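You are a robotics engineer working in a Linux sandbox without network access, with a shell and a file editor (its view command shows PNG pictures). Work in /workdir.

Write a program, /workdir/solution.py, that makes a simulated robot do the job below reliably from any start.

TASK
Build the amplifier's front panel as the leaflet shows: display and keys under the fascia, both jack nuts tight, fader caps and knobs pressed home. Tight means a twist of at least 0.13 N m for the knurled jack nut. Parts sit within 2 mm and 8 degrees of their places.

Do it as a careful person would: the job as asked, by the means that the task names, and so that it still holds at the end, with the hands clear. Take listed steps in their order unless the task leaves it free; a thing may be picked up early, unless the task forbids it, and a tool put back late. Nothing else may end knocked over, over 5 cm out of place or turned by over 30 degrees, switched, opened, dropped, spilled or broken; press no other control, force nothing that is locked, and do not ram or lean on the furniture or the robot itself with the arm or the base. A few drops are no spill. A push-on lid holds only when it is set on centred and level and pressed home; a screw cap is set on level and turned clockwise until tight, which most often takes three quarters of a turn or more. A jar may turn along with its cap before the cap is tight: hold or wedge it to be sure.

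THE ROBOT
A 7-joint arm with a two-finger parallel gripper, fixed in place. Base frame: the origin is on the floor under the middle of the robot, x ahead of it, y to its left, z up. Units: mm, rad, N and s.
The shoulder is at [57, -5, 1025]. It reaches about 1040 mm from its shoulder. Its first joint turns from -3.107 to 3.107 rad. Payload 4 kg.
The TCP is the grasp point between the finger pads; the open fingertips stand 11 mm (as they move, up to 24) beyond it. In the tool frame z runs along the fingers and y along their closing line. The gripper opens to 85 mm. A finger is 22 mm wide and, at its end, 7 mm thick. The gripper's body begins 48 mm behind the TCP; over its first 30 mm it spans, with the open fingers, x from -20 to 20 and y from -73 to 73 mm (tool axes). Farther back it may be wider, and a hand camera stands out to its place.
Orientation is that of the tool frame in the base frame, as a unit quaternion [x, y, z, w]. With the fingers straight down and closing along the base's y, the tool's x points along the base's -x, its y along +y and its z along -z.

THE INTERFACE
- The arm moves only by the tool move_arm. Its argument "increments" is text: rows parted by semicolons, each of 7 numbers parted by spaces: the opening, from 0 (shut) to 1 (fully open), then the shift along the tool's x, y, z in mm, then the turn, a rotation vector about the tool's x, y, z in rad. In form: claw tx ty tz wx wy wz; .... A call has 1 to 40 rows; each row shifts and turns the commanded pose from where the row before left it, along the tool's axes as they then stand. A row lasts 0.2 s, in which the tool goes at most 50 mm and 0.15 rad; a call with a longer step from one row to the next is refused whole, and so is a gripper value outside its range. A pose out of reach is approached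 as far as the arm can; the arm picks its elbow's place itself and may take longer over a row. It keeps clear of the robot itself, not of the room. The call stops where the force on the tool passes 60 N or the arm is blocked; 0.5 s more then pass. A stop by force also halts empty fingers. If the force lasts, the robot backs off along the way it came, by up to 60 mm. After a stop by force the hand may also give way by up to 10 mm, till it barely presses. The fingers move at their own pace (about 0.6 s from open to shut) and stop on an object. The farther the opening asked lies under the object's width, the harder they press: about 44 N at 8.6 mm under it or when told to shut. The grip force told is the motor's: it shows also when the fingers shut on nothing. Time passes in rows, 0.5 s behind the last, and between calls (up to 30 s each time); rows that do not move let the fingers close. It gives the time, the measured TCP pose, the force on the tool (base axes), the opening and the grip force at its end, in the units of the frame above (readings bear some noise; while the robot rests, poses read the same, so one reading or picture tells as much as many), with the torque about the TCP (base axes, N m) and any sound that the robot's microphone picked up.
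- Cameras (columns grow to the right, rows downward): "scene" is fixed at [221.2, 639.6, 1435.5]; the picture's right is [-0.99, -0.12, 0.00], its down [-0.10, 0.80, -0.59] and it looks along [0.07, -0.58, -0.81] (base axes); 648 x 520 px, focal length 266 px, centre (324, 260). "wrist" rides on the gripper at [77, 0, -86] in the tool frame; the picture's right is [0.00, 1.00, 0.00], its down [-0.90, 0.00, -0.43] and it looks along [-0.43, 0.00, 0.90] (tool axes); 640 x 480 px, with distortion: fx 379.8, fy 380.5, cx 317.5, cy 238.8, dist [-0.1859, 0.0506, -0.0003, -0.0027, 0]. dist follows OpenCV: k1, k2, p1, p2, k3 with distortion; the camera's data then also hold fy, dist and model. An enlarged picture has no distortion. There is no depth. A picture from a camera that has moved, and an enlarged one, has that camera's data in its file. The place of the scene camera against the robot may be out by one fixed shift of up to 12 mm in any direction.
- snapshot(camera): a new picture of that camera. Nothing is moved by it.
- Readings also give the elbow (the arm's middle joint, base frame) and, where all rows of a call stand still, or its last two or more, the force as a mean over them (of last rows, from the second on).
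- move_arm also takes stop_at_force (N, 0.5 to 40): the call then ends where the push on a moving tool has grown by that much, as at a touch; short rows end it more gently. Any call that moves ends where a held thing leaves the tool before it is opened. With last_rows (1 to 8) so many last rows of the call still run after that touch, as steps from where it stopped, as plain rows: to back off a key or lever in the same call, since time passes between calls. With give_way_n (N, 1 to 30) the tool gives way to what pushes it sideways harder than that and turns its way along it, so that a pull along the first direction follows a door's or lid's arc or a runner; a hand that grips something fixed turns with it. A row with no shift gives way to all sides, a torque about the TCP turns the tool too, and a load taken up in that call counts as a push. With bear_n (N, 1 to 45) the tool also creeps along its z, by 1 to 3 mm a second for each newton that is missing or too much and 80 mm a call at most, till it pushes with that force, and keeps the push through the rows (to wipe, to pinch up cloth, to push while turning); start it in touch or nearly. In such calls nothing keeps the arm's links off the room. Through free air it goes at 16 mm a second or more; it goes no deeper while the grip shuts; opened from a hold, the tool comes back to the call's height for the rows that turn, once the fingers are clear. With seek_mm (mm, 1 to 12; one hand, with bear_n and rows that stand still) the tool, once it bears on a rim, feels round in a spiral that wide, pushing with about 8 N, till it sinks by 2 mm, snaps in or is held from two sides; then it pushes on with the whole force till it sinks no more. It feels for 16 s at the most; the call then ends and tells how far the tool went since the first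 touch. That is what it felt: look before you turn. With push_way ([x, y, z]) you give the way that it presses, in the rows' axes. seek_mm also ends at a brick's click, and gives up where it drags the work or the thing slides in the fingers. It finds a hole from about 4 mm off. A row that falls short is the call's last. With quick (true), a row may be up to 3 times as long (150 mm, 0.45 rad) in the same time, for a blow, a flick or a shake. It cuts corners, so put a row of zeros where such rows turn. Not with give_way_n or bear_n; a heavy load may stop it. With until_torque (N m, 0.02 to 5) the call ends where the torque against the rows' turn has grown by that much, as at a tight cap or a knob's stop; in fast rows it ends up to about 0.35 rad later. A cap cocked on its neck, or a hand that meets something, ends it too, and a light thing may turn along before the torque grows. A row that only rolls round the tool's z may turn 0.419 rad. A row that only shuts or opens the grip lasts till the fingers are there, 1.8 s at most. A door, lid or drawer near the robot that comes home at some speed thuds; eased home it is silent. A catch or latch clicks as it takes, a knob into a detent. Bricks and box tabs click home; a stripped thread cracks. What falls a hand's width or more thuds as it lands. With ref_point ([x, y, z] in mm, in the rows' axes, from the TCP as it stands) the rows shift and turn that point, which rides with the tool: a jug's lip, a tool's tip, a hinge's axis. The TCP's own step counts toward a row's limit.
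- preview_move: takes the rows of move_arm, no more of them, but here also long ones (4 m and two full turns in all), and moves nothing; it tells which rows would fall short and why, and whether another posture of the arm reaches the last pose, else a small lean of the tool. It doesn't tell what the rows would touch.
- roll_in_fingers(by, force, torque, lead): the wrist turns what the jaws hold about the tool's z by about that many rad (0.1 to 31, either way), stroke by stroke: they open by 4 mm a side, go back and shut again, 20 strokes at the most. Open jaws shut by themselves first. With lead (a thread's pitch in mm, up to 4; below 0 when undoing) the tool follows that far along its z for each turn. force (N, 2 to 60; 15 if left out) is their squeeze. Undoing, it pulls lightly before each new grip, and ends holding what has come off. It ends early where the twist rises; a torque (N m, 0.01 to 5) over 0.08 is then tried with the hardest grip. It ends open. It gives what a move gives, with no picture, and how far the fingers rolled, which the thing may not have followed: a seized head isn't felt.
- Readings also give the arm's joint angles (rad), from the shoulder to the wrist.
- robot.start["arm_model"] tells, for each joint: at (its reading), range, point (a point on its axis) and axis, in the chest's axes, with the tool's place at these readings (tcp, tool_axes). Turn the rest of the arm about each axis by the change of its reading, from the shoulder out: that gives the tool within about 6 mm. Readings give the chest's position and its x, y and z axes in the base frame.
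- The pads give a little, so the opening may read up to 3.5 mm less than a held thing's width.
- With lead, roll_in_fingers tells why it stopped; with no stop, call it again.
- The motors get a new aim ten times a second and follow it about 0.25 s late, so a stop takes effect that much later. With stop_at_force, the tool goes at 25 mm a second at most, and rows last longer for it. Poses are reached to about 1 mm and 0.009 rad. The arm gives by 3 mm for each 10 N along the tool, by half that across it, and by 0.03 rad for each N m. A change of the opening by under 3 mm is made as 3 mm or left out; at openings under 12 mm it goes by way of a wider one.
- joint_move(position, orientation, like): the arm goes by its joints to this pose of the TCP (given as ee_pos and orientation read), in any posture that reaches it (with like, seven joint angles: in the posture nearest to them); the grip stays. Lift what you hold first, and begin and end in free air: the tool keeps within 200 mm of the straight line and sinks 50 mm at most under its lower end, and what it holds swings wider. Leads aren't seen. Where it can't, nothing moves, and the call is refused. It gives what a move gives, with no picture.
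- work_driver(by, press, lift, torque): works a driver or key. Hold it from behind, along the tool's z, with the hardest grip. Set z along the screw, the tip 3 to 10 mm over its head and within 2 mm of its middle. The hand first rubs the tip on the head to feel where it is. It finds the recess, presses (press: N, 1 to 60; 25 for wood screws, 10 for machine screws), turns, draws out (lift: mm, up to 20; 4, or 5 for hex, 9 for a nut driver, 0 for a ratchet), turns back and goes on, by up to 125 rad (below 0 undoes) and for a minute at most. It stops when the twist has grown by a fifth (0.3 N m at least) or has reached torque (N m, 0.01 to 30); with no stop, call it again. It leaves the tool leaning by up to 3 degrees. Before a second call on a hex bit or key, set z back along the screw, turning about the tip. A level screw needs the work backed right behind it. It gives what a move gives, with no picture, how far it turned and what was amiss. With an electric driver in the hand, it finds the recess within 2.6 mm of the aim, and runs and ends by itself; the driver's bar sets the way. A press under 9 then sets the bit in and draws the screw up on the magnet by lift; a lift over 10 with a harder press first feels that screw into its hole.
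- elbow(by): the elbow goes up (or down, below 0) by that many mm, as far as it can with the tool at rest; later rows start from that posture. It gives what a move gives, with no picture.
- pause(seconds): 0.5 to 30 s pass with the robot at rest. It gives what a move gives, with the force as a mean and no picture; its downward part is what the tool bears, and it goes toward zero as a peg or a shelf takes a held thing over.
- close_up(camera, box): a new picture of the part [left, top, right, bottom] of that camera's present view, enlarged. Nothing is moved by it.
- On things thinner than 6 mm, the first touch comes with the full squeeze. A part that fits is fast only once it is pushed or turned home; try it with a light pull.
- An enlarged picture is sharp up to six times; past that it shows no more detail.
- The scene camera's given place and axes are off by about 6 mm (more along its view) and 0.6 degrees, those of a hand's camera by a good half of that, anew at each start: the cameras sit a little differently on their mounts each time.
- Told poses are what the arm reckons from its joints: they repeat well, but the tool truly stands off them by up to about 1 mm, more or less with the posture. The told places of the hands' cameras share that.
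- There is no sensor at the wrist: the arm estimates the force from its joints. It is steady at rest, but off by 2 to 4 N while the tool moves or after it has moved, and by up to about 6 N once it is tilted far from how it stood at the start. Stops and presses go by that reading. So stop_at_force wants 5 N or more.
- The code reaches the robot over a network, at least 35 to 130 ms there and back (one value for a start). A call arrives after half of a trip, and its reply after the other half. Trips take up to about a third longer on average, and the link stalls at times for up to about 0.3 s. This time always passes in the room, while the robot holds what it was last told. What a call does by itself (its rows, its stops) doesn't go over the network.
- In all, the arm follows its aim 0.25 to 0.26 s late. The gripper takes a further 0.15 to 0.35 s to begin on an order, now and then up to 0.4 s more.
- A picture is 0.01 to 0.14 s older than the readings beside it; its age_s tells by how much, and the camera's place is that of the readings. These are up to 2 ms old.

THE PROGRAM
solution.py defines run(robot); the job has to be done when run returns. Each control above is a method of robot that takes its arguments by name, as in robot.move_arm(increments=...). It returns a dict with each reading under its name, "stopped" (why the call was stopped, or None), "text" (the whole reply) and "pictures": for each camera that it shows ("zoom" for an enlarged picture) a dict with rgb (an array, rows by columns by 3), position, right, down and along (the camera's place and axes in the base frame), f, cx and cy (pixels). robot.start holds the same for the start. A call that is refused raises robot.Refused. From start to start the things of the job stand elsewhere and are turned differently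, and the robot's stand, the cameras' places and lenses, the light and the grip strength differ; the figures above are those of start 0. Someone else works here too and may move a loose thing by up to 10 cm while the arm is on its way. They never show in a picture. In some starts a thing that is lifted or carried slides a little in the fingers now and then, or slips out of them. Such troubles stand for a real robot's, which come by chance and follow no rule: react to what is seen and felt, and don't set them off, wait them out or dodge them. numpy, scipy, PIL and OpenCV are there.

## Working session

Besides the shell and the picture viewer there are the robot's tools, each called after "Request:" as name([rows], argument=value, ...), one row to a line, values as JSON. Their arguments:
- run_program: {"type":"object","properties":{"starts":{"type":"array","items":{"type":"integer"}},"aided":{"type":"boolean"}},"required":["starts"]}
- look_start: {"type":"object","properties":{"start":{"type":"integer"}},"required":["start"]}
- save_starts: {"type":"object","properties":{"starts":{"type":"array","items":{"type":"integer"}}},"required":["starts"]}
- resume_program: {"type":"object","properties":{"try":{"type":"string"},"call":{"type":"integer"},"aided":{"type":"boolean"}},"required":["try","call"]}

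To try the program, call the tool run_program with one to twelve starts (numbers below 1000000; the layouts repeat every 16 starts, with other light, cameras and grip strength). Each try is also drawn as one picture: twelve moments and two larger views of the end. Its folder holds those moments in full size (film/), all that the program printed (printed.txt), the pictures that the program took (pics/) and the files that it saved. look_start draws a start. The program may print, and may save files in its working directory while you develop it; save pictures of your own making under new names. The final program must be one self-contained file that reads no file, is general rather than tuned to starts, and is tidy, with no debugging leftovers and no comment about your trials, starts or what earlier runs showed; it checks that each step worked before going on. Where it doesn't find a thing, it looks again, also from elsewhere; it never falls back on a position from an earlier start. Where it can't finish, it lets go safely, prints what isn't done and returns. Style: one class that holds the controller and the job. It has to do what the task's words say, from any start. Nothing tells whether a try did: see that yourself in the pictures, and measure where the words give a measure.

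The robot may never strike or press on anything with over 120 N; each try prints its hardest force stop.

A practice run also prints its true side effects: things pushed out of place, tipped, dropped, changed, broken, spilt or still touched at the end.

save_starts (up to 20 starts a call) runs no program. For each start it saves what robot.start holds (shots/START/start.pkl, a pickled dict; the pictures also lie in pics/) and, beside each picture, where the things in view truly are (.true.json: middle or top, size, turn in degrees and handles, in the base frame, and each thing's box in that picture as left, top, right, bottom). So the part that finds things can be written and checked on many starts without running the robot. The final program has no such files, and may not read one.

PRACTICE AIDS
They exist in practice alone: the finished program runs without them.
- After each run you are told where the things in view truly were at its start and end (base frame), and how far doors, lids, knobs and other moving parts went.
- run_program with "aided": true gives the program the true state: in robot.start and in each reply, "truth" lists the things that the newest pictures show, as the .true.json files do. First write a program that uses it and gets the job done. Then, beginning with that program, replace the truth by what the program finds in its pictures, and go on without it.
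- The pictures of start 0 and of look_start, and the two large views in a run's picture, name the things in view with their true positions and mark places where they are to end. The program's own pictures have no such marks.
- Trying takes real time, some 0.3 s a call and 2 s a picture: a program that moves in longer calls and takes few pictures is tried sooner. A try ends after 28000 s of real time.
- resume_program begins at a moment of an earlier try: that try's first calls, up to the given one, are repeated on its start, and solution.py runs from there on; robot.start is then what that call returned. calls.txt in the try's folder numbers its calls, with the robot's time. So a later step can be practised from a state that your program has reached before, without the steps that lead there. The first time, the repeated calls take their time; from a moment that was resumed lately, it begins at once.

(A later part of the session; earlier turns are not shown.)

```bash
cd /workdir && cat dev/p4_arm.py
```

```text
# ---------------------------------------------------------------- the arm

FULL_OPENING = 85.0
UPPER_ARM, FOREARM, HAND = 420.8, 314.4, 309.5
NEAR_REACH, FAR_REACH = 272.0, 716.0
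CLEAR_HEIGHT = 125.0
TAKE_GAP, RELEASE_GAP = 11, 5
NUT_OPENING, NUT_GRIP = 24, tip_reach(18) - 3.5
TIGHT_TWIST, TWIST_DOUBT = 0.13, 0.09
HARDEST_PRESS = 45.0
DOWN = rigid(np.diag([-1.0, 1.0, -1.0]))


def pointing_down(yaw, pitch=0.0):
    """The tool's axes when its camera looks toward yaw; pitch swings the fingers toward the camera."""
    return turn(z=yaw) @ DOWN @ turn(y=pitch)


def righted(pose):
    """The tool's pose, leaning by 0.3 rad at most."""
    axis = unit(np.cross(UP, pose[:3, 2]))
    return rigid((turn(*axis * max(0.0, lean(pose @ DOWN) - 0.3)) @ pose)[:3, :3], pose[:3, 3])


def increments(poses, claws):
    rows = [(claw, *six_of(inverse(a) @ b)) for claw, a, b in zip(claws, poses, poses[1:])]
    return "; ".join(" ".join(f"{value:.5f}" for value in row) for row in rows)


class PanelBuilder:
    """Controls the robot and does the job."""

    def __init__(self, robot):
        self.robot = robot
        self.reading = robot.start
        self.aim = self.tool
        self.claw = min(1.0, robot.start["width"] / FULL_OPENING)
        joints = robot.start["arm_model"]["point"]
        self.shoulder = np.array([*joints[0][:2], joints[1][2]]) + robot.start["chest position"]
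        self.lens = view_of(robot.start["pictures"]["wrist"])
        self.mounts = [inverse(self.tool) @ self.lens.told]
        self.mount_error = np.eye(4)
        self.panel = self.fascia = self.display = self.load = None
        self.covered = self.snapped = self.fallen = False
        self.unloaded = np.zeros(3)
        self.loose, self.mounted, self.earlier, self.failed_grips = [], [], [], []

    # ------------------------------------------------------------ moving

    @property
    def tool(self):
        return rigid(Rotation.from_quat(self.reading["orientation"]).as_matrix(), self.reading["ee_pos"])

    def wrist_of(self, pose):
        return pose[..., :3, 3] - HAND * pose[..., :3, 2] - self.shoulder

    def posture(self, pose):
        """The joint angles at one pose or several, with the elbow straight over the line from shoulder to wrist."""
        x, y, z = wrist = self.wrist_of(pose).T
        distance, bearing = np.linalg.norm(wrist, axis=0), np.arctan2(y, x)
        elbow = np.arccos(np.clip((distance ** 2 - UPPER_ARM ** 2 - FOREARM ** 2) / (2 * UPPER_ARM * FOREARM), -1, 1))
        upper = np.arccos(z / distance) - np.arctan2(FOREARM * np.sin(elbow), UPPER_ARM + FOREARM * np.cos(elbow))
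        hand = Rotation.from_euler("zy", -np.transpose([bearing, upper + elbow])).as_matrix() @ pose[..., :3, :3]
        return [bearing, upper, 0.0, elbow, -np.arctan2(hand[..., 1, 2], hand[..., 0, 2]), lean(hand),
                np.arctan2(hand[..., 2, 1], hand[..., 2, 0])]

    def overreach(self, pose):
        """1 if the wrist would lie too far out or be bent too much, -1 if too close in or too little, else 0."""
        distance = np.linalg.norm(self.wrist_of(pose), axis=-1)
        twist, bend = self.posture(pose)[4:6]
        return np.select([distance > FAR_REACH, distance < NEAR_REACH, bend > 1.95, np.sin(bend) * np.cos(twist) < 0.12],
                         [1, -1, 1, -1])

    def leaned_into_reach(self, pose, pivot):
        axis = unit(np.cross(pivot - self.shoulder, UP))
        swing = shift(*pivot) @ turn(*(axis * 0.01 * self.overreach(pose))) @ shift(*-pivot)
        for _ in range(70):
            if not self.overreach(pose):
                break
            pose = swing @ pose
        return pose

    def strain(self, pose):
        """How awkward one pose or several are for the arm; infinite beyond its limits."""
        elbow, _, bend, roll = self.posture(pose)[3:]
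        slant = lean(pose @ DOWN)
        near_limits = np.maximum([0.6 - elbow, 2 * (bend - 1.75), 4 * (abs(roll) - 2.6), 2 * (slant - 0.95)], 0).sum(0)
        beyond = (slant > 1.2) | (self.overreach(pose) != 0) | (abs(roll) > 2.94)
        return np.where(beyond, np.inf, slant + 0.04 * roll ** 2 + near_limits)

    def take_posture(self, pose):
        """Go to a pose by the joints, if the robot can."""
        with contextlib.suppress(self.robot.Refused):
            self.reading = self.robot.joint_move(position=pose[:3, 3].tolist(), like=self.posture(pose),
                                                 orientation=Rotation.from_matrix(pose[:3, :3]).as_quat().tolist())
            self.aim = self.tool if self.reading["stopped"] else pose

    def yaw_between(self, start, end):
        """The turn about the upright from one pose to another, the way round that the last joint allows."""
        first, last = self.posture(start), self.posture(end)
        rough = last[6] - first[6] + wrap(last[0] - first[0])
        return rough + six_of(end @ inverse(turn(z=rough) @ start))[5]

    def path(self, start, end, stride=30.0, swing=0.12):
        """Poses on the line from start to end."""
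        yaw = self.yaw_between(start, end)
        tilt = six_of(end @ inverse(turn(z=yaw) @ start))[3:]
        way = end[:3, 3] - start[:3, 3]
        count = max(1, math.ceil(max(np.linalg.norm(way) / stride, np.linalg.norm(tilt + yaw * UP) / swing)))
        return [rigid((turn(*tilt * t) @ turn(z=yaw * t) @ start)[:3, :3], start[:3, 3] + way * t)
                for t in np.arange(1, count + 1) / count]

    def follow(self, poses, claws=None, **options):
        """Run the arm's aim through the poses; true if nothing stopped it."""
        claws = claws or [self.claw] * len(poses)
        self.claw = claws[-1]
        for first in range(0, len(poses), 40):
            rows = [self.aim] + poses[first:first + 40]
            self.reading = self.robot.move_arm(increments=increments(rows, claws[first:]), **options)
            for sound in re.findall(r"\b(snap|pop)\b", self.reading["text"]):
                self.snapped = sound == "snap"
            self.aim = self.tool if self.reading["stopped"] else rows[-1]
            if self.reading["stopped"]:
                return False
        return True

    def arrived(self):
        """Whether the tool, in free air, has got to its aim; the aim takes up what it lags by."""
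        lag = six_of(inverse(self.aim) @ self.tool)
        astray = np.linalg.norm(lag[:3]) > 4 or np.linalg.norm(lag[3:]) > 0.04
        note("  astray", lag * S, self.reading["joint angles"]) if astray else None  #D
        self.aim = self.aim @ motion(lag * (1 if astray else 0.7))
        return not astray

    def move(self, *stations, stride=30.0, swing=0.12, **options):
        """Move through free air; true if the arm got there."""
        poses = [self.aim]
        for station in stations:
            poses += self.path(poses[-1], station, stride, swing)
        return self.follow(poses[1:], **options) and self.arrived()

    def settle(self, pose, stride=10.0):
        """Move to a pose and correct what the arm misses it by."""
        for _ in range(4):
            self.move(pose, stride=stride)
            if np.linalg.norm((self.tool - pose)[:3, 3] * [1, 1, 0.4]) < 0.45:
                break

    def way_over(self, goal, height):
        """Stations from here to a goal, at least so high over the job board between them."""
        level = max(self.aim[2, 3], goal[2, 3], self.panel[2, 3] + height)
        stations = [shift(z=level - pose[2, 3]) @ righted(pose) for pose in (self.aim, goal)] + [goal]
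        return [self.leaned_into_reach(pose, pose[:3, 3]) for pose in stations]

    def travel(self, goal):
        """Go to a pose over everything on the bench; where the arm's posture has drifted, take it anew."""
        arrived = self.move(*self.way_over(goal, CLEAR_HEIGHT))
        drift = np.subtract(self.reading["joint angles"], self.posture(self.tool))
        if not self.reading["stopped"] and (not arrived or np.abs(drift[4:]).max() > 0.7):
            note("  posture", drift)  #D
            lifted, over, goal = self.way_over(goal, 190)
            self.move(lifted)
            self.take_posture(over)
            self.move(over, goal)

    def set_opening(self, opening):
        self.claw = float(np.clip(opening / FULL_OPENING, 0, 1))
        self.follow([self.aim])

    # ------------------------------------------------------------ looking

    @property
    def mount(self):
        """The hand camera's pose on the tool, as the robot tells it."""
        return self.mounts[0] @ motion(np.mean([six_of(inverse(self.mounts[0]) @ m) for m in self.mounts], 0))

    def look(self, point=None, width=None, opening=0.0):
        """A picture of the hand camera: all of it, or so many mm round a point."""
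        if point is None:
            picture = self.robot.snapshot(camera="wrist")["pictures"]["wrist"]
        else:
            seen = carry(inverse(self.tool @ self.mount @ self.mount_error), point)
            size = np.array(self.lens.rgb.shape[1::-1])
            half = size / 2 * min(1.0, self.lens.focal[0] * width / seen[2] / size[0])
            middle = np.clip(pixels(self.lens, seen), half, size - half)
            box = [int(value) for value in (*(middle - half), *(middle + half))]
            picture = self.robot.close_up(camera="wrist", box=box)["pictures"]["zoom"]
        view = view_of(picture)
        self.mounts.append(inverse(self.tool) @ view.told)
        view.panel, view.opening = self.panel, max(opening, self.reading["width"])
        view.tool = view.told @ inverse(self.mount)
        view.camera = view.told @ self.mount_error
        view.hand = moved(finger_hulls(view.opening, 0.0 if opening else 2.0), view.tool)
        return view

    def viewpoint(self, target, distance, yaw=-PI / 2, pitch=0.0, roll=0.0, rise=0.18):
        """A tool pose that shows a point, so far above the picture's middle; yaw is in the panel frame."""
        pose = rigid(self.panel[:3, :3]) @ pointing_down(yaw, pitch) @ turn(x=roll)
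        pose[:3, 3] = target - carry(pose @ self.mount, unit(np.array([0, -rise, 1])) * distance)
        return self.leaned_into_reach(pose, target)

    def find_panel(self):
        """Find the control board, first roughly and then by its edges."""
        views = [view_of(self.robot.start["pictures"]["scene"])]
        for x, distance in ((0, 400), (0, 460), (-120, 420), (120, 420), (0, 360)):
            self.panel = rough_panel(views)
            self.take_posture(self.viewpoint(carry(self.panel, (x, -60, 0)), distance, pitch=0.15))
            views.append(self.look())
            found = board_in(views[-1], board_in(views[-1], self.panel, 54).pose, 12)
            note("panel", round(found.support, 2), six_of(inverse(self.panel) @ found.pose) * S)  #D
            if found.support > 0.62:
                self.panel = found.pose
                return
        self.panel = None
        raise RuntimeError("the control board was not found")

    def calibrate(self):
        """Measure how the hand camera truly sits, and the panel frame, from views of the control board."""
        views, boards = [], []
        for distance in (190, 230):
            for yaw, pitch, roll in ((-PI, 0, 0), (-PI / 2, 0, 0.35), (-PI / 2, -0.4, 0), (-PI / 2, 0.3, 0),
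                                     (-PI / 2, 0, -0.35), (0, 0, 0), (-PI / 2, 0, 0)):
                self.move(self.viewpoint(carry(self.panel, (0, 0, 30)), distance, yaw, pitch, roll))
                view = self.look()
                board = board_in(view, self.panel, 18)
                note("cal %.2f" % board.support, end=" ")  #D
                if board.support > 0.68:
                    views.append(view)
                    boards.append(board)
            if len(views) >= 5:
                self.panel, self.mount_error = hand_eye(views, boards, self.panel)
                note(six_of(self.panel) * [1, 1, 1, 1e3, 1e3, 57.3], six_of(self.mount_error) * S)  #D
                return
        raise RuntimeError("the control board could not be measured")
```

```bash
cd /workdir && cat dev/p3_vision.py
```

```text
# ---------------------------------------------------------------- pictures

def view_of(picture):
    """A picture with its lens and the pose of its camera, as the robot tells it."""
    axes = np.array([picture["right"], picture["down"], picture["along"]], float).T
    told = rigid(Rotation.from_matrix(axes).as_matrix(), picture["position"])
    return Record(rgb=np.asarray(picture["rgb"], np.float32), told=told, camera=told, hand=[],
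                  focal=np.array([picture["f"], picture.get("fy") or picture["f"]], float),
                  centre=np.array([picture["cx"], picture["cy"]], float),
                  dist=picture.get("dist"), cache={})


def pixels(view, seen):
    """Where points, given in the camera's frame, fall in the picture."""
    depth = np.maximum(seen[..., 2], 1.0)
    x, y = np.clip(seen[..., 0] / depth, -2, 2), np.clip(seen[..., 1] / depth, -2, 2)
    if view.dist is not None:
        k1, k2, p1, p2, k3 = (float(k) for k in view.dist)
        r2 = x * x + y * y
        gain = 1 + r2 * (k1 + r2 * (k2 + r2 * k3))
        x, y = (x * gain + 2 * p1 * x * y + p2 * (r2 + 2 * x * x),
                y * gain + 2 * p2 * x * y + p1 * (r2 + 2 * y * y))
    return np.stack([x * view.focal[0] + view.centre[0], y * view.focal[1] + view.centre[1]], -1)


def project(view, points):
    return pixels(view, carry(inverse(view.camera), points))


def inside(view, spots, margin=0.0):
    height, width = view.rgb.shape[:2]
    x, y = spots[..., 0], spots[..., 1]
    return (x >= margin) & (x <= width - 1 - margin) & (y >= margin) & (y <= height - 1 - margin)


def blurred(view, sigma):
    """The picture, smoothed, with more contrast in its dark parts."""
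    sigma = round(max(sigma, 0.7) * 4) / 4
    if sigma not in view.cache:
        view.cache[sigma] = cv2.GaussianBlur(22 * np.sqrt(view.rgb + 8), (0, 0), sigma)
    return view.cache[sigma]


def sample(image, spots):
    spots = spots.astype(np.float32)
    return cv2.remap(image, spots[..., 0], spots[..., 1], cv2.INTER_LINEAR, None, cv2.BORDER_REPLICATE)


def colours_at(view, points):
    """The colours at an array (rows by columns) of points, and where the view holds them."""
    spots = project(view, points)
    clear = inside(view, spots, 1)
    if view.hand:
        clear[clear] = ~hidden(points[clear], view.camera[:3, 3], view.hand)
    return sample(view.rgb, spots), clear


def plan_grid(frame, xs, ys, z):
    x, y = np.meshgrid(xs, ys)
    return carry(frame, np.stack([x, y, np.full(x.shape, z)], -1))


# ---------------------------------------------------------------- fitting edge models

def visible_edges(shape, pose, view, blockers=()):
    hulls = shape.hulls + moved(view.hand + list(blockers), inverse(pose))
    edges = seen_from(carry(inverse(pose), view.camera[:3, 3]), shape.edges, hulls)
    return edges[inside(view, project(view, carry(pose, edges[:, :3])), 4)]


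def match_edges(edges, pose, view, reach):
    """Search across each edge, by reach mm either way, for the picture's own edge."""
    if not len(edges):
        return None
    seen = inverse(view.camera) @ pose
    points = carry(seen, edges[:, :3])
    spots = pixels(view, points)
    along = unit(pixels(view, carry(seen, edges[:, :3] + 0.3 * edges[:, 3:6])) - spots)
    across = np.c_[-along[:, 1], along[:, 0]]
    scale = view.focal[0] / points[:, 2]
    span = np.maximum(reach * scale, 1.6)
    image = blurred(view, np.median(span) / 5)
    steps = np.linspace(-1.25, 1.25, 21)
    line = spots[:, None] + (span[:, None] * steps)[..., None] * across[:, None]
    sideways = (along * np.maximum(0.8 * scale, 1)[:, None])[:, None]
    profile = sum(sample(image, line + k * sideways) for k in (-1, -0.5, 0, 0.5, 1)) / 5
    slope = profile[:, 2:] - profile[:, :-2]
    slope -= np.median(slope, 1, keepdims=True) * (span > 3)[:, None, None]
    sign = edges[:, 13:14]
    strength = np.where(sign == 0, np.linalg.norm(slope, axis=2), slope.sum(2) * sign / 1.7)
    left, middle, right = strength[:, :-2], strength[:, 1:-1], strength[:, 2:]
    merit = middle * ((middle >= left) & (middle >= right)) * np.exp(-0.6 * steps[2:-2] ** 2)
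    best = (np.arange(len(edges)), merit.argmax(1))
    bend = np.minimum(left[best] - 2 * middle[best] + right[best], -1e-6)
    offset = (steps[2:-2][best[1]] + 0.0625 * (left[best] - right[best]) / bend) * span
    contrast = np.maximum(merit[best], 0) * 10 * math.hypot(max(np.median(span) / 5, 0.7), 1) / span
    weight = contrast / (contrast + 30)
    return Record(points=edges[:, :3], target=spots + offset[:, None] * across, across=across,
                  scale=scale, weight=weight)


def fit(shape, pose, views, slack, reaches, blockers=(), frame=None):
    """Refine a pose so that the shape's edges lie on those in the views.

    slack is the expected error of the pose along and about the axes of the frame (its own, if none);
    of several cameras, each may stand a little off too. Gives the pose, the share and the count of the
    shape's edges that the views bear out, and their balance against those that they do not.
    """
    frame = pose if frame is None else frame
    wobble = 0.4 * (len(views) > 1)

    def poses_of(x):
        body = frame @ motion(x[:6] * slack) @ inverse(frame) @ pose
        return [shift(*view.camera[:3, :2] @ off * wobble) @ body for view, off in zip(views, x[6:].reshape(-1, 2))] + [body]

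    def misses(x):
        return np.concatenate([((project(view, carry(body, m.points)) - m.target) * m.across).sum(1) / m.scale
                               for view, body, m in zip(views, poses_of(x), matches) if m])

    x = np.zeros(6 + 2 * len(views))
    for reach in reaches:
        matches = [match_edges(visible_edges(shape, body, view, blockers), body, view, reach)
                   for view, body in zip(views, poses_of(x))]
        trust = np.concatenate([m.weight if m else [] for m in matches])
        if len(trust) < 12:
            return Record(pose=pose, support=0.0, count=0, balance=-np.inf)
        miss = misses(x)
        slopes = np.stack([(misses(x + 1e-3 * e) - miss) / 1e-3 for e in np.eye(len(x))], 1)
        step = np.zeros(len(x))
        for spread in (0.8, 0.5, 0.35, 0.25, 0.25):
            weight = trust / (1 + ((miss + slopes @ step) / (spread * reach)) ** 2) ** 2 / (0.3 + 0.4 * reach) ** 2
            normal = slopes.T @ (slopes * weight[:, None]) + np.eye(len(x))
            step = -np.linalg.solve(normal, slopes.T @ (weight * miss) + x)
        x = x + step
    agree = (trust > 0.22) & (np.abs(misses(x)) < 0.5 * reaches[-1])
    return Record(pose=poses_of(x)[-1], support=agree.mean(), count=agree.sum(), balance=(agree - 0.45).sum())


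def edge_maps(view, radius):
    """For each of 12 directions, how sharp an edge of that direction lies within radius pixels."""
    key = ("edges", round(radius))
    if "edges" not in view.cache:
        gx, gy = [cv2.Sobel(blurred(view, 1.0), cv2.CV_32F, *order) / 8 for order in ((1, 0), (0, 1))]
        cosine, sine = (gx * gx - gy * gy).sum(2), 2 * (gx * gy).sum(2)
        power = np.hypot(cosine, sine) + 1e-3
        view.cache["edges"] = [np.rint(255 * np.maximum(cosine * math.cos(angle) + sine * math.sin(angle), 0) ** 2
                                       / (power * (power + 30))).astype(np.uint8) for angle in np.arange(12) * PI / 6]
    if key not in view.cache:
        size = (2 * (key[1] // 2) + 1,) * 2
        reach = np.ones((2 * key[1] + 1,) * 2, np.uint8)
        view.cache[key] = np.array([np.pad(cv2.blur(cv2.dilate(m, reach), size), 1) for m in view.cache["edges"]])
    return view.cache[key]


def edge_scores(shape, pose, shifts, view, play, most):
    """How well the shape's edges lie on edges of the view, for each small shift of a pose."""
    seen = inverse(view.camera) @ pose
    edges = visible_edges(shape, pose, view)
    edges = edges[::1 + len(edges) // most]
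    points = carry(seen, edges[:, :3])
    probes = [np.zeros(3), *view.camera[:3, :3], edges[:, 3:6] @ seen[:3, :3].T]
    spots, *others = pixels(view, np.array([points + probe for probe in probes]))
    slopes = np.array(others) - spots
    column, row = [np.clip(spots[:, k] + 1.5 + shifts @ slopes[:3, :, k], 0, limit + 1).astype(np.int32)
                   for k, limit in enumerate(view.rgb.shape[1::-1])]
    direction = np.rint(np.arctan2(slopes[3, :, 0], -slopes[3, :, 1]) * 12 / PI).astype(int) % 12
    maps = edge_maps(view, max(1.0, play * view.focal[0] / max(seen[2, 3], 60)))
    return maps[direction, row, column].sum(1) / 255 / (len(edges) + 4)


def search(shape, poses, shifts, views, play, most=160):
    """The best of the poses, each tried with all the shifts; edges may miss by play mm."""
    scores = np.array([np.mean([edge_scores(shape, pose, shifts, view, play, most) for view in views], 0)
                       for pose in poses])
    best, offset = np.unravel_index(scores.argmax(), scores.shape)
    return Record(pose=shift(*shifts[offset]) @ poses[best], score=float(scores.max()))


def grid(limit, step, heights=(0,)):
    """Shifts in a level square, at some heights."""
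    return np.array(list(itertools.product(span(limit, step), span(limit, step), heights)), float)


def spun(pose, turns, centre=(0, 0, 0)):
    """The pose turned by each of the angles about an upright line through a point of its own."""
    pivot = shift(*carry(pose, centre))
    return [pivot @ turn(z=angle) @ inverse(pivot) @ pose for angle in turns]


def span(limit, step):
    return np.arange(-round(limit / step), round(limit / step) + 1) * step


# ---------------------------------------------------------------- finding things

def best_match(evidence, xs, ys, pattern, limit, angles):
    """The level pose at which pattern(x, y), which ends within limit, best fits a map of evidence."""
    cell = xs[1] - xs[0]
    x, y = np.meshgrid(span(limit, cell), span(limit, cell))
    best = Record(score=-np.inf)
    for angle in angles:
        weights = pattern(x * math.cos(angle) + y * math.sin(angle), y * math.cos(angle) - x * math.sin(angle))
        scores = cv2.filter2D(evidence.astype(np.float32), -1, weights / np.abs(weights).sum(),
                              borderType=cv2.BORDER_CONSTANT)
        _, top, _, (column, row) = cv2.minMaxLoc(scores)
        if top > best.score:
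            best = Record(score=top, pose=shift(xs[column], ys[row]) @ turn(z=angle))
    return best


def blueness(rgb):
    return np.clip((rgb[..., 2] - rgb[..., 0]) / (rgb.sum(-1) + 40) / 0.08 - 0.15, -1, 1)


def rough_panel(views):
    """The rough panel frame: a brown circuit board on a big blue board, on wood."""
    def pattern(x, y):
        weights = np.where((abs(x) < 385) & (abs(y + 95) < 215), -0.8, 0.0)
        weights[(abs(x) < 360) & (abs(y + 95) < 170)] = 1
        weights[(abs(x) < 170) & (y > -175) & (y < 55)] = 0
        weights[(abs(x) < 150) & (abs(y) < 42)] = -4
        return weights

    xs = span(1020, 6.0)
    points = plan_grid(np.eye(4), xs, xs, BENCH_HEIGHT + 8)
    evidence = 0
    for view in views:
        rgb, clear = colours_at(view, points)
        evidence = evidence + blueness(rgb) * clear * (carry(inverse(view.camera), points)[..., 2] > 100)
    return shift(z=BENCH_HEIGHT) @ best_match(evidence, xs, xs, pattern, 490, np.radians(range(0, 360, 2))).pose


def board_in(view, guess, limit):
    """The control board in one view, within limit of a guess."""
    wide = limit > 20
    step = 3 if wide else 1.5
    rough = search(BOARD, spun(guess, span(0.06, 0.015) if wide else [0]),
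                   grid(limit, step, span(20, 10) if wide else [0]), [view], 0.6 * step, 300)
    return fit(BOARD, rough.pose, [view], (5, 5, 8, 0.008, 0.008, 0.02), (4, 3, 2, 1.5, 1))


def hand_eye(views, boards, panel):
    """The level panel frame and the error of the camera's mount that best explain the boards seen."""
    corners = np.array(list(itertools.product((-120, 120), (-40, 40), (20, 55))), float)
    slack = np.array([3, 3, 3, 0.008, 0.008, 0.008])

    def unpack(x):
        return shift(*panel[:3, 3] + x[:3]) @ turn(z=heading(panel) + x[3] / 200), motion(x[4:] * slack)

    def misses(x):
        frame, error = unpack(x)
        return np.concatenate([x[4:]] + [
            (pixels(view, carry(inverse(view.told @ error) @ frame, corners))
             - project(view, carry(board.pose, corners))).ravel() for view, board in zip(views, boards)])

    return unpack(least_squares(misses, np.zeros(10), loss="soft_l1").x)
```

```bash
cd /workdir && cat dev/p3b_find.py dev/p3c_room.py
```

```text
def ground_at(x, y):
    """The height of what lies under a place of the panel frame."""
    for body in (FOAM, JOB_BOARD):
        low, high = body.corners[0].min(0), body.corners[0].max(0)
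        if low[0] < x < high[0] and low[1] < y < high[1]:
            return high[2]
    return BENCH_TOP


def resting(kind, rest):
    """The part's pose when it is turned by rest and lies centred on the plane z = 0."""
    corners = carry(turn(*rest), np.vstack(kind.shape.corners))
    x, y, _ = (corners.min(0) + corners.max(0)) / 2
    return shift(-x, -y, -corners[:, 2].min()) @ turn(*rest)


def middle_of(thing):
    return carry(thing.pose, thing.kind.middle * UP)


def board_blue(view, panel):
    """The job board's colour in a view."""
    rgb, clear = colours_at(view, plan_grid(panel, span(340, 5), span(150, 5) - 95, 0))
    blue = rgb[clear & (rgb[..., 2] > 1.05 * rgb[..., 0]) & (rgb[..., 2] > rgb[..., 1])]
    return np.median(blue, 0) if len(blue) > 50 else np.array([115, 138, 160], np.float32)


def plan_of(view, panel, covers):
    """The bench from above, and how much each place differs from its surroundings.

    covers are the hulls of the big things whose places are known.
    """
    plan = Record(cell=2.0, z=6.0, eye=carry(inverse(panel), view.camera[:3, 3]), panel=panel, blue=board_blue(view, panel))
    plan.xs, plan.ys = span(460, plan.cell), span(240, plan.cell) - 100
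    points = plan_grid(panel, plan.xs, plan.ys, plan.z)
    plan.rgb, plan.clear = colours_at(view, points)
    bare = plan.clear.copy()
    bare[bare] = ~hidden(points[bare], view.camera[:3, 3], covers)
    rgb = np.log(np.where(bare[..., None], plan.rgb, plan.blue) + 20)
    gaps = []
    for axis in (0, 1):
        padded = np.pad(np.moveaxis(rgb, axis, 0), ((40, 40), (0, 0), (0, 0)), "reflect")
        usual = np.sort([padded[k:k + rgb.shape[axis]] for k in range(0, 81, 8)], 0)[5]
        gaps.append(np.abs(rgb - np.moveaxis(usual, 0, axis)).max(2))
    plan.oddness = np.minimum(np.minimum(*gaps) / 0.35, 1) * bare
    return plan


def odd_spots(plan):
    """The places on the bench where a loose part may lie."""
    on_bench = (np.abs(plan.ys + 98) < 200)[:, None] & (np.abs(plan.xs) < 410)
    oddness = cv2.GaussianBlur(plan.oddness * on_bench, (0, 0), 2.5)
    spots = []
    while oddness.max() > 0.42 and len(spots) < 50:
        row, column = np.unravel_index(oddness.argmax(), oddness.shape)
        spots.append((plan.xs[column], plan.ys[row]))
        cv2.circle(oddness, (int(column), int(row)), 7, 0, -1)
    return spots


def colour_gap(rgb, board, colour):
    """How far colours, seen beside the job board's, lie from a part's colour."""
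    red, green, blue = np.moveaxis(np.log((rgb + 10) / (board + 10)), -1, 0)
    seen = np.stack([red - green, blue - green, (red + green + blue) / 3], -1)
    return np.linalg.norm((seen - COLOURS[colour]) * [1, 1, 0.6], axis=-1)


def appearance(kind, pose, plan):
    """The likeliest colour of a part at this pose, and how well the plan bears out such a part."""
    corners = np.vstack(kind.shape.corners)
    rays = carry(inverse(plan.panel) @ pose, corners) - plan.eye
    cells = ((plan.eye + rays * (plan.z - plan.eye[2]) / rays[:, 2:])[:, :2] - [plan.xs[0], plan.ys[0]]) / plan.cell
    whole, core = [cv2.fillConvexPoly(np.zeros(plan.clear.shape, np.uint8), cv2.convexHull(
        np.rint(share * cells + (1 - share) * cells.mean(0)).astype(np.int32)), 1) for share in (1.05, 0.75)]
    gaps = {name: colour_gap(np.array(cv2.mean(plan.rgb, core)[:3]), plan.blue, name) for name in kind.colours}
    colour = min(gaps, key=gaps.get)
    return Record(colour=colour, match=math.exp(-(gaps[colour] / 0.45) ** 4), fill=cv2.mean(plan.oddness, core)[0],
                  whole=plan.clear[whole > 0].all())


def best_lying(kind, rest, spot, view, panel):
    """The best match, near a spot, of a part that lies in one of its ways."""
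    limit, step = 14 if kind is VOLUME else 10, 2
    period = 2 * PI if rest[0] % PI or rest[1] else kind.symmetry
    centre = kind.middle * UP
    pose = panel @ shift(*spot, ground_at(*spot)) @ resting(kind, rest)
    turns = np.arange(0, period or 0.1, PI / 10)
    pose = search(kind.shape, spun(pose, turns, centre), grid(limit, step), [view], 0.6 * step, 60).pose
    turns = span(0.16, 0.053) if period else [0]
    return search(kind.shape, spun(pose, turns, centre), grid(step, step / 3), [view], 0.6)


def things_in(view, plan, thorough):
    """The loose parts that a wide view shows whole; if thorough, also those that have toppled."""
    spots = odd_spots(plan)
    guesses, things = [], []
    for toppled in (False, True)[:1 + thorough]:
        for spot in spots:
            upright = plan.panel @ shift(*spot, ground_at(*spot))
            if any(thing.merit > 0.6 and within(thing, carry(upright, 6 * UP), 10) for thing in things):
                continue
            for kind in SMALL_KINDS:
                if appearance(kind, upright, plan).match < 0.02:
                    continue
                for rest in kind.rests if toppled else [UPRIGHT]:
                    found = best_lying(kind, rest, spot, view, plan.panel)
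                    looks = appearance(kind, found.pose, plan)
                    merit = found.score * looks.match * min(1.0, looks.fill / 0.7)
                    guesses.append(Record(kind=kind, colour=looks.colour, pose=found.pose, whole=looks.whole,
                                          merit=merit * (0.8 if toppled else 1)))
            things = []
            for guess in sorted(guesses, key=lambda g: -g.merit):
                if guess.merit > 0.25 and not any(overlap(guess, thing) for thing in things):
                    things.append(guess)
    return [thing for thing in things if thing.whole]


def refit(thing, view, slack=2.0):
    """The part's pose on the bench, measured again in a close view."""
    return fit(thing.kind.shape, thing.pose, [view], (slack, slack, 0.2, 0.01, 0.01, 0.05 * slack), (2, 1.5, 1, 0.7),
               frame=shift(*middle_of(thing)))


def identify(guess, view, plan):
    """The part that a close view shows where a guess lies, if any."""
    spot = carry(inverse(plan.panel), middle_of(guess))[:2]
    best = Record(merit=0.0)
    for toppled in (False, True):
        for kind in SMALL_KINDS:
            if appearance(kind, plan.panel @ shift(*spot, ground_at(*spot)), plan).match < 0.02:
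                continue
            for rest in kind.rests if toppled else [UPRIGHT]:
                found = refit(Record(kind=kind, pose=best_lying(kind, rest, spot, view, plan.panel).pose), view)
                looks = appearance(kind, found.pose, plan)
                merit = found.support * min(1.0, looks.match / 0.6) * (0.92 if toppled else 1)
                note("    id", kind.name, looks.colour, rest, "%.2f %.2f" % (found.support, looks.match))  #D
                if merit > best.merit:
                    best = Record(kind=kind, colour=looks.colour, pose=found.pose, merit=merit)
        if best.merit > 0.7:
            break
    return best if best.merit > 0.5 else None


def held_in(view, kind, held):
    """A part's pose in the hand: where it was taken, or where it has sunk or swung to between the pads."""
    pose = view.tool @ held
    pinch = rigid(view.tool[:3, :3], carry(pose, kind.pinch * UP))
    swings = [pinch @ turn(y=angle) @ inverse(pinch) @ pose for angle in span(0.4, 0.05)]
    slides = np.array(list(itertools.product(span(7, 0.7), [0], span(7, 0.7) + 3))) @ pinch[:3, :3].T
    sunk = search(kind.shape, [pose], np.outer(np.arange(0, 10, 0.4), -UP), [view], 0.5).pose
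    swung = search(kind.shape, swings, slides, [view], 0.5).pose
    fits = [fit(kind.shape, start, [view], (0.7, 0.7, 1, 0.02, 0.02, 0.02), (2, 1.5, 1, 0.7, 0.5), frame=pinch)
            for start in (pose, sunk)]
    fits.append(fit(kind.shape, swung, [view], (2, 0.7, 2, 0.02, 0.1, 0.02), (1.5, 1, 1, 0.7, 0.5), frame=pinch))
    found = fits[np.argmax([found.count * likelihood for found, likelihood in zip(fits, (1, 0.8, 0.6))])]
    note("  held", *["%.2f/%d" % (f.support, f.count) for f in fits], six_of(inverse(pinch) @ found.pose @ inverse(pose) @ pinch) * S)  #D
    note("  SLID") if found is not fits[0] else None  #D
    keep("held", view, kind=kind.name, pose=found.pose, prior=pose)  #D
    return inverse(view.tool) @ found.pose if found.support > 0.35 else None


def within(thing, point, margin):
    x, y, z = carry(inverse(thing.pose), point)
    length, width, height = thing.kind.size
    beside = max(abs(x) - length / 2, abs(y) - width / 2) if thing.kind.symmetry else math.hypot(x, y) - width / 2
    return max(beside, -z, z - height) < margin


def overlap(a, b):
    return within(a, middle_of(b), 5) or within(b, middle_of(a), 5)


def mosaic(views, panel, xs, ys, z):
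    """The bench from above, each place from the nearest view, scaled to the board's blue in it."""
    points = plan_grid(panel, xs, ys, z)
    colours, nearest = np.zeros(points.shape), np.full(points.shape[:2], np.inf)
    for view in views:
        rgb, clear = colours_at(view, points)
        distance = np.linalg.norm(points - view.camera[:3, 3], axis=2)
        clear &= distance < nearest
        colours[clear], nearest[clear] = (rgb[clear] + 10) / (board_blue(view, panel) + 10), distance[clear]
    return colours, np.isfinite(nearest) & (ys > BENCH_EDGE)[:, None] & (abs(xs) < 386)


def slab(length, width, rim):
    def pattern(x, y):
        outside = np.maximum(abs(x) - length / 2, abs(y) - width / 2)
        return np.where(outside < 0, 1.0, np.where(outside < rim, -0.5, 0.0))
    return pattern


def rough_display(views, panel):
    """Where a dark grey slab lies."""
    xs, ys = span(420, 2.0), span(220, 2.0) - 110
    colours, known = mosaic(views, panel, xs, ys, 4)
    known &= (abs(xs) > 172) | (abs(ys) > 56)[:, None]
    red, green, blue = np.moveaxis(np.log(colours + 1e-3), -1, 0)
    tint = np.hypot(red - green - 0.12, blue - green + 0.14)
    grey = np.clip(np.minimum((0.15 - green) / 0.15, (0.11 - tint - 0.1 * green) / 0.04), -1, 1)
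    grey = cv2.morphologyEx(np.where(known, grey, -1), cv2.MORPH_CLOSE, np.ones((5, 5))) * known
    found = best_match(grey, xs, ys, slab(66, 24, 8), 46, np.radians(range(0, 180, 5)))
    x, y = found.pose[:2, 3]
    return panel @ found.pose @ shift(z=ground_at(x, y) - 4)


def changes(colour, points, before, after, panel, covers):
    """How much points of the panel frame have taken on a colour from one view to another, and how well both show them.

    panel is the frame that the points had in the first view.
    """
    (old, was_clear), (new, clear) = colours_at(before, carry(panel, points)), colours_at(after, carry(after.panel, points))
    eye, blue = carry(inverse(after.panel), after.camera[:3, 3]), board_blue(after, after.panel)
    clear &= was_clear
    weight = clear * (300 / np.linalg.norm(points - eye, axis=2)) ** 4 + 1e-4
    clear[clear] = ~hidden(points[clear], eye, covers)
    old = (old + 20) * np.median(((new + 20) / (old + 20))[clear], 0) - 20
    gap, play = colour_gap(new, blue, colour), np.ones((3, 3))
    likeness = (gap < colour_gap(old.clip(0), blue, colour) + 0.12) & (gap < colour_gap(new, blue, "bare"))
    change = np.maximum(new - cv2.dilate(old, play), cv2.erode(old, play) - new) / (np.minimum(old, new) + 20)
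    return clear * np.clip(change.max(2) / 0.16, 0, 1) * likeness * np.exp(-(gap / 0.6) ** 4), weight


def newcomers(kind, colour, before, after, panel_top, covers):
    """Rough poses at which something like the part has turned up between two surveys, the likeliest first."""
    xs, ys = span(450, 1.5), span(260, 1.5) - 60
    x, y = np.meshgrid(xs, ys)
    ground = np.where((abs(x) < 165) & (abs(y) < 48), panel_top, np.where(y > 73, BENCH_TOP, 0))
    points = np.stack([x, y, ground + 8], -1)
    evidence = np.ones(x.shape)
    # What was there before has either crept along with the job board or stayed with the bench.
    for frames in (before, after):
        shares, weights = zip(*[changes(colour, points, old, new, frame.panel, covers)
                                for old, new, frame in zip(before, after, frames)])
        evidence = np.minimum(evidence, np.average(shares, 0, weights))
    length, width = kind.size[0], min(kind.size[1:])
    for _ in range(3):
        found = best_match(evidence, xs, ys, slab(length, width, 0), length, np.radians(range(0, 180, 10)))
        note("  newcomer %.2f" % found.score, found.pose[:2, 3])  #D
        if found.score < 0.25:
            return
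        distance = np.hypot(x - found.pose[0, 3], y - found.pose[1, 3])
        evidence[distance < length / 2 + 10] = 0
        yield after[0].panel @ found.pose @ shift(z=ground.flat[distance.argmin()] + 10 - kind.middle)


def tumbled_in(views, kind, guess, blockers):
    """A small part near a guess, however it lies."""
    def refined(pose):
        return fit(kind.shape, pose, views, (2, 2, 2, 0.2, 0.2, 0.2), (3, 2, 1.5, 1, 0.7), blockers, pose @ centre)

    centre = shift(z=kind.middle)
    tries = []
    for tilt in np.linspace(0, PI, 9):
        for yaw in np.linspace(0, 2 * PI, max(1, round(18 * math.sin(tilt))), endpoint=False):
            poses = [guess @ centre @ turn(z=yaw) @ turn(x=tilt) @ turn(z=spin) @ inverse(centre)
                     for spin in np.arange(0, kind.symmetry or 0.1, PI / 8)]
            tries.append(search(kind.shape, poses, grid(10, 2, span(12, 2)), views, 1.2, 50))
    fits = [refined(rough.pose) for rough in sorted(tries, key=lambda rough: -rough.score)[:8]]
    body = max(fits, key=lambda found: found.balance).pose
    flips = map(rigid, Rotation.create_group("O").as_matrix()) if kind.symmetry else (turn(), turn(*ON_HEAD))
    return max((refined(body @ centre @ flip @ inverse(centre)) for flip in flips), key=lambda found: found.balance)


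def rough_fascia(views, panel):
    """Where a big pale plate lies; which way round is left open."""
    xs, ys = span(420, 3.0), span(210, 3.0) - 110
    colours, known = mosaic(views, panel, xs, ys, 12)
    red, green, blue = np.moveaxis(np.log(colours + 1e-3), -1, 0)
    pale = np.clip(np.minimum((0.33 - abs(red - blue - 0.5)) / 0.1, (green + 0.25) / 0.15), -1, 1)
    return panel @ best_match(pale * known, xs, ys, slab(320, 88, 14), 186, np.radians(range(0, 180, 2))).pose


def fascia_in(views, guess):
    """The fascia near a guess, the right way round: flat on the bench or else aslant on something."""
    views = sorted(views, key=lambda view: np.linalg.norm(project(view, guess[:3, 3]) - view.centre * [1, 0.7]))[:3]
    slants = [turn(roll, pitch) for roll in span(0.8, 0.1) for pitch in span(0.15, 0.05)]
    fits = []
    for tilts, heights, slack in (([turn()], [0], (3, 3, 2, 0.01, 0.01, 0.03)),
                                  (slants, range(0, 61, 5), (4, 4, 6, 0.1, 0.05, 0.03))):
        for way in spun(guess, (0, PI)):
            poses = [level @ tilt for level in spun(way, span(0.06, 0.03)) for tilt in tilts]
            rough = search(FASCIA, poses, grid(24, 3, heights), views[:1], 2.5, 120)
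            fits.append(fit(FASCIA, rough.pose, views, slack, (6, 5, 4, 3, 2, 1.5, 1)))
        found = max(fits, key=lambda found: found.support)
        note("  fits", ["%.2f" % f.support for f in fits])  #D
        if found.support > 0.9:
            break
    return found


def squareness(pose, view):
    """How squarely a view meets the upper face of a thing at this pose."""
    return unit(view.camera[:3, 3] - pose[:3, 3]) @ pose[:3, 2]


def lettering(pose, views):
    """How well green print shows on the display: much on its left (its digits), less on its right (its unit)."""
    xs = span(27, 0.5)
    points = plan_grid(pose, xs, span(7, 0.5), 17.3)
    merits = []
    for view in views:
        if squareness(pose, view) > 0.4:
            rgb, clear = colours_at(view, points)
            greenness = np.log((rgb[..., 1] + 10) / (rgb[..., 0] + 10))
            printed = (greenness > np.percentile(greenness, 30) + 0.15) * clear
            merits.append(2 * printed[:, xs < -8].mean() - printed[:, xs > 8].mean())
    return np.mean(merits or [0.0])


def display_in(views, guess):
    """The display near a guess, however it lies; where no print shows, its face is turned away."""
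    centre = shift(z=DISPLAY.middle)
    tries = []
    for roll, pitch in itertools.product(np.arange(0, PI, PI / 10), span(0.4, 0.2)):
        poses = [guess @ centre @ turn(z=yaw) @ turn(y=pitch) @ turn(x=roll) @ inverse(centre) for yaw in span(0.3, 0.1)]
        tries.append(search(DISPLAY_BODY, poses, grid(15, 3, span(9, 3)), views, 2.0, 50))
    fits = [fit(DISPLAY_BODY, rough.pose, views, (4, 4, 4, 0.2, 0.15, 0.1), (4, 3, 2, 1.5, 1))
            for rough in sorted(tries, key=lambda rough: -rough.score)[:8]]
    body = max(fits, key=lambda found: found.support).pose
    ways = [body @ centre @ turn(*flip) @ inverse(centre) for flip in ((0, 0, 0), (0, 0, PI), (PI, 0, 0), (0, PI, 0))]
    body = max(ways, key=lambda pose: lettering(pose, views) - 0.1 * max(squareness(pose, view) for view in views))
    tries = [search(DISPLAY.shape, [body @ centre @ turn(x=roll) @ inverse(centre)], grid(3, 0.75, span(3, 0.75)), views, 0.6)
             for roll in span(0.56, 0.07)]
    fits = [fit(DISPLAY.shape, rough.pose, views, (1, 1, 1, 0.1, 0.05, 0.05), (1.5, 1.5, 1, 0.8, 0.7), frame=body @ centre)
            for rough in tries]
    return max(fits, key=lambda found: found.support)


# ---------------------------------------------------------------- room for the hand

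@functools.lru_cache(None)
def hand_points(opening):
    """Points on the outside of the fingers, the gripper, its camera and the wrist, in the tool frame."""
    def block(xs, ys, zs, pitch):
        axes = [np.linspace(low, high, 1 + math.ceil(abs(high - low) / pitch)) for low, high in (xs, ys, zs)]
        return np.array(list(itertools.product(*axes)))

    tip, half = tip_reach(opening), opening / 2
    blocks = [block((-40, 40), (-48, 48), (-300, -70), 40), block((40, 102), (-48, 48), (-125, -68), 16)]
    for side in (-1, 1):
        blocks += [block((-8, 8), (side * half, side * (half + 6.5)), (tip, tip), 2.5),
                   block((-11, 11), (side * half, side * (half + 6.5)), (tip - 2.5, tip - 2.5), 2.5),
                   block((-8, 8), (side * (half + 7), side * (half + 11)), (tip - 6, tip - 6), 2.5),
                   block((-8, 8), (side * (half + 13), side * (half + 13)), (tip - 30, tip - 10), 3),
                   block((-15, 15), (side * (half + 5), side * (half + 19)), (tip - 33, tip - 33), 4),
                   block((-20, 20), (side * half, side * (half + 33)), (-70, tip - 43), 8)]
    return np.vstack(blocks)


def height_map(panel, bodies, part=None):
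    """The heights over the panel frame, on a 1 mm grid, of the bench and of (shape, pose) bodies on it.

    The leaflet and the things at the sides may stand anywhere in their zones, except right by a part seen there.
    """
    room = Record(origin=np.array([-620, -520]), frame=inverse(panel))
    x, y = np.meshgrid(np.arange(1240) + room.origin[0], np.arange(840) + room.origin[1])
    zones = np.maximum(49 * (abs(x) > 420), 3 * (y - LEAFLET_FOOT) * (x > LEAFLET_LEFT))
    if part:
        part_x, part_y, _ = carry(room.frame, middle_of(part))
        zones = np.clip(3 * (np.hypot(x - part_x, y - part_y) - max(part.kind.size) / 2 - 14), 0, zones)
    heights = np.where(y < BENCH_EDGE - 10, -200, BENCH_TOP + zones).astype(np.float32)
    bodies = [(JOB_BOARD, panel), (FOAM, panel), (BOARD, panel), *bodies]
    blocks = [carry(room.frame @ pose, corners) for shape, pose in bodies for corners in shape.corners]
    for corners in sorted(blocks, key=lambda corners: corners[:, 2].max()):
        outline = cv2.convexHull(np.rint(corners[:, :2] - room.origin).astype(np.int32))
        cv2.fillConvexPoly(heights, outline, float(corners[:, 2].max()))
    room.grown = {margin: cv2.dilate(heights, cv2.getStructuringElement(cv2.MORPH_ELLIPSE, (2 * margin + 1,) * 2))
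                  for margin in (1, 3, 6)}
    return room


def crowding(room, poses, openings):
    """How close the hand comes to things at each of the poses; infinite where it would touch."""
    points = np.vstack([hand_points(opening) for opening in openings])
    x, y, z = np.moveaxis((room.frame @ poses)[:, :3] @ np.c_[points, np.ones(len(points))].T, 1, 0)
    cells = np.ravel_multi_index([(value + 0.5 - start).astype(int) for value, start in zip((y, x), room.origin[::-1])],
                                 room.grown[1].shape, "clip")
    gaps = [(z - heights.take(cells)).min(1) for heights in room.grown.values()]
    costs = 0.5 * (gaps[1] < 1.0) + 0.1 * (gaps[2] < 1.0) + 0.2 * np.maximum(0.0, 2.5 - gaps[0])
    return np.where(gaps[0] < 1.0, np.inf, costs)


def alike(kind, pose, step=PI / 12):
    """All the poses in which the part looks the same; those of a round one, a step apart."""
    return np.array([pose @ turn(z=angle) for angle in np.arange(0, 2 * PI - 0.01, kind.symmetry or step)])


def over_brim(tip):
    """How far the pads reach over a key cap's brim, with the fingertips at a pose in the cap's frame."""
    across, _, beyond = carry(inverse(tip), [(x, 0, 1.3) for x in span(8.6, 2.15)]).T
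    return np.min([11 - abs(across), -beyond, 0.7 * (8.5 - abs(across) - beyond)], 0).max()


def grasps_of(kind):
    """The ways to take a part, as poses of the tool in the part's frame: by its sides, or a small one by its ends."""
    closings = [(kind.size[1], turn()), (kind.size[0], turn(z=PI / 2)), (kind.size[1], turn(z=PI)),
                (kind.size[0], turn(z=-PI / 2))][:max(1, round(kind.symmetry / (PI / 2)))]
    if kind is not DISPLAY:
        closings += [(kind.size[2], turn(x=side * PI / 2)) for side in (-1, 1)]
    grasps = []
    for body, closing in closings:
        for pitch, y in itertools.product(np.radians(range(-180, 180, 5)), span(5, 5) if body > 40 else [0]):
            axes = closing @ pointing_down(0, pitch)
            pinch = shift(0, y, kind.middle - (kind.pinch - kind.middle) * axes[2, 2]) @ axes
            for aside, depth in itertools.product(span(9, 3), (4, 2, 0)):
                tip = pinch @ shift(aside, 0, depth)
                brim = over_brim(tip) if kind is KEY and not lean(closing) else -np.inf
                width = KEY_BRIM if brim > 0 else body
                cost = 0.02 * (4 - depth) ** 2 + 0.1 * (abs(aside) + abs(y)) + 0.005 * body + lean(closing) + (brim > 0)
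                if not -1.5 < brim < 3:
                    grasps.append(Record(tool=tip @ shift(z=-tip_reach(width)), width=width, cost=cost))
    return grasps


def fascia_grasps():
    """The ways to take the fascia: by a post and the bar of a handle."""
    ways = itertools.product((-HANDLE_X, HANDLE_X), (-26, 26), (-PI / 2, PI / 2), span(0.7, 0.05))
    return [Record(tool=shift(x, y, 9) @ pointing_down(yaw, pitch) @ shift(z=-tip_reach(8)), width=8, cost=0.2 * (y * yaw < 0))
            for x, y, yaw, pitch in ways]


def free_spots(room, radius):
    """The places on the job board that lie farthest from everything else."""
    bare = (np.abs(room.grown[1]) < 0.5).astype(np.uint8)
    bare[-room.origin[1] - 70:] = 0
    clearance = cv2.distanceTransform(bare, cv2.DIST_L2, 5)
    spots = []
    while len(spots) < 7 and clearance.max() > radius:
        row, column = np.unravel_index(clearance.argmax(), clearance.shape)
        spots.append(room.origin + (column, row))
        cv2.circle(clearance, (int(column), int(row)), 55, 0, -1)
    return spots
```

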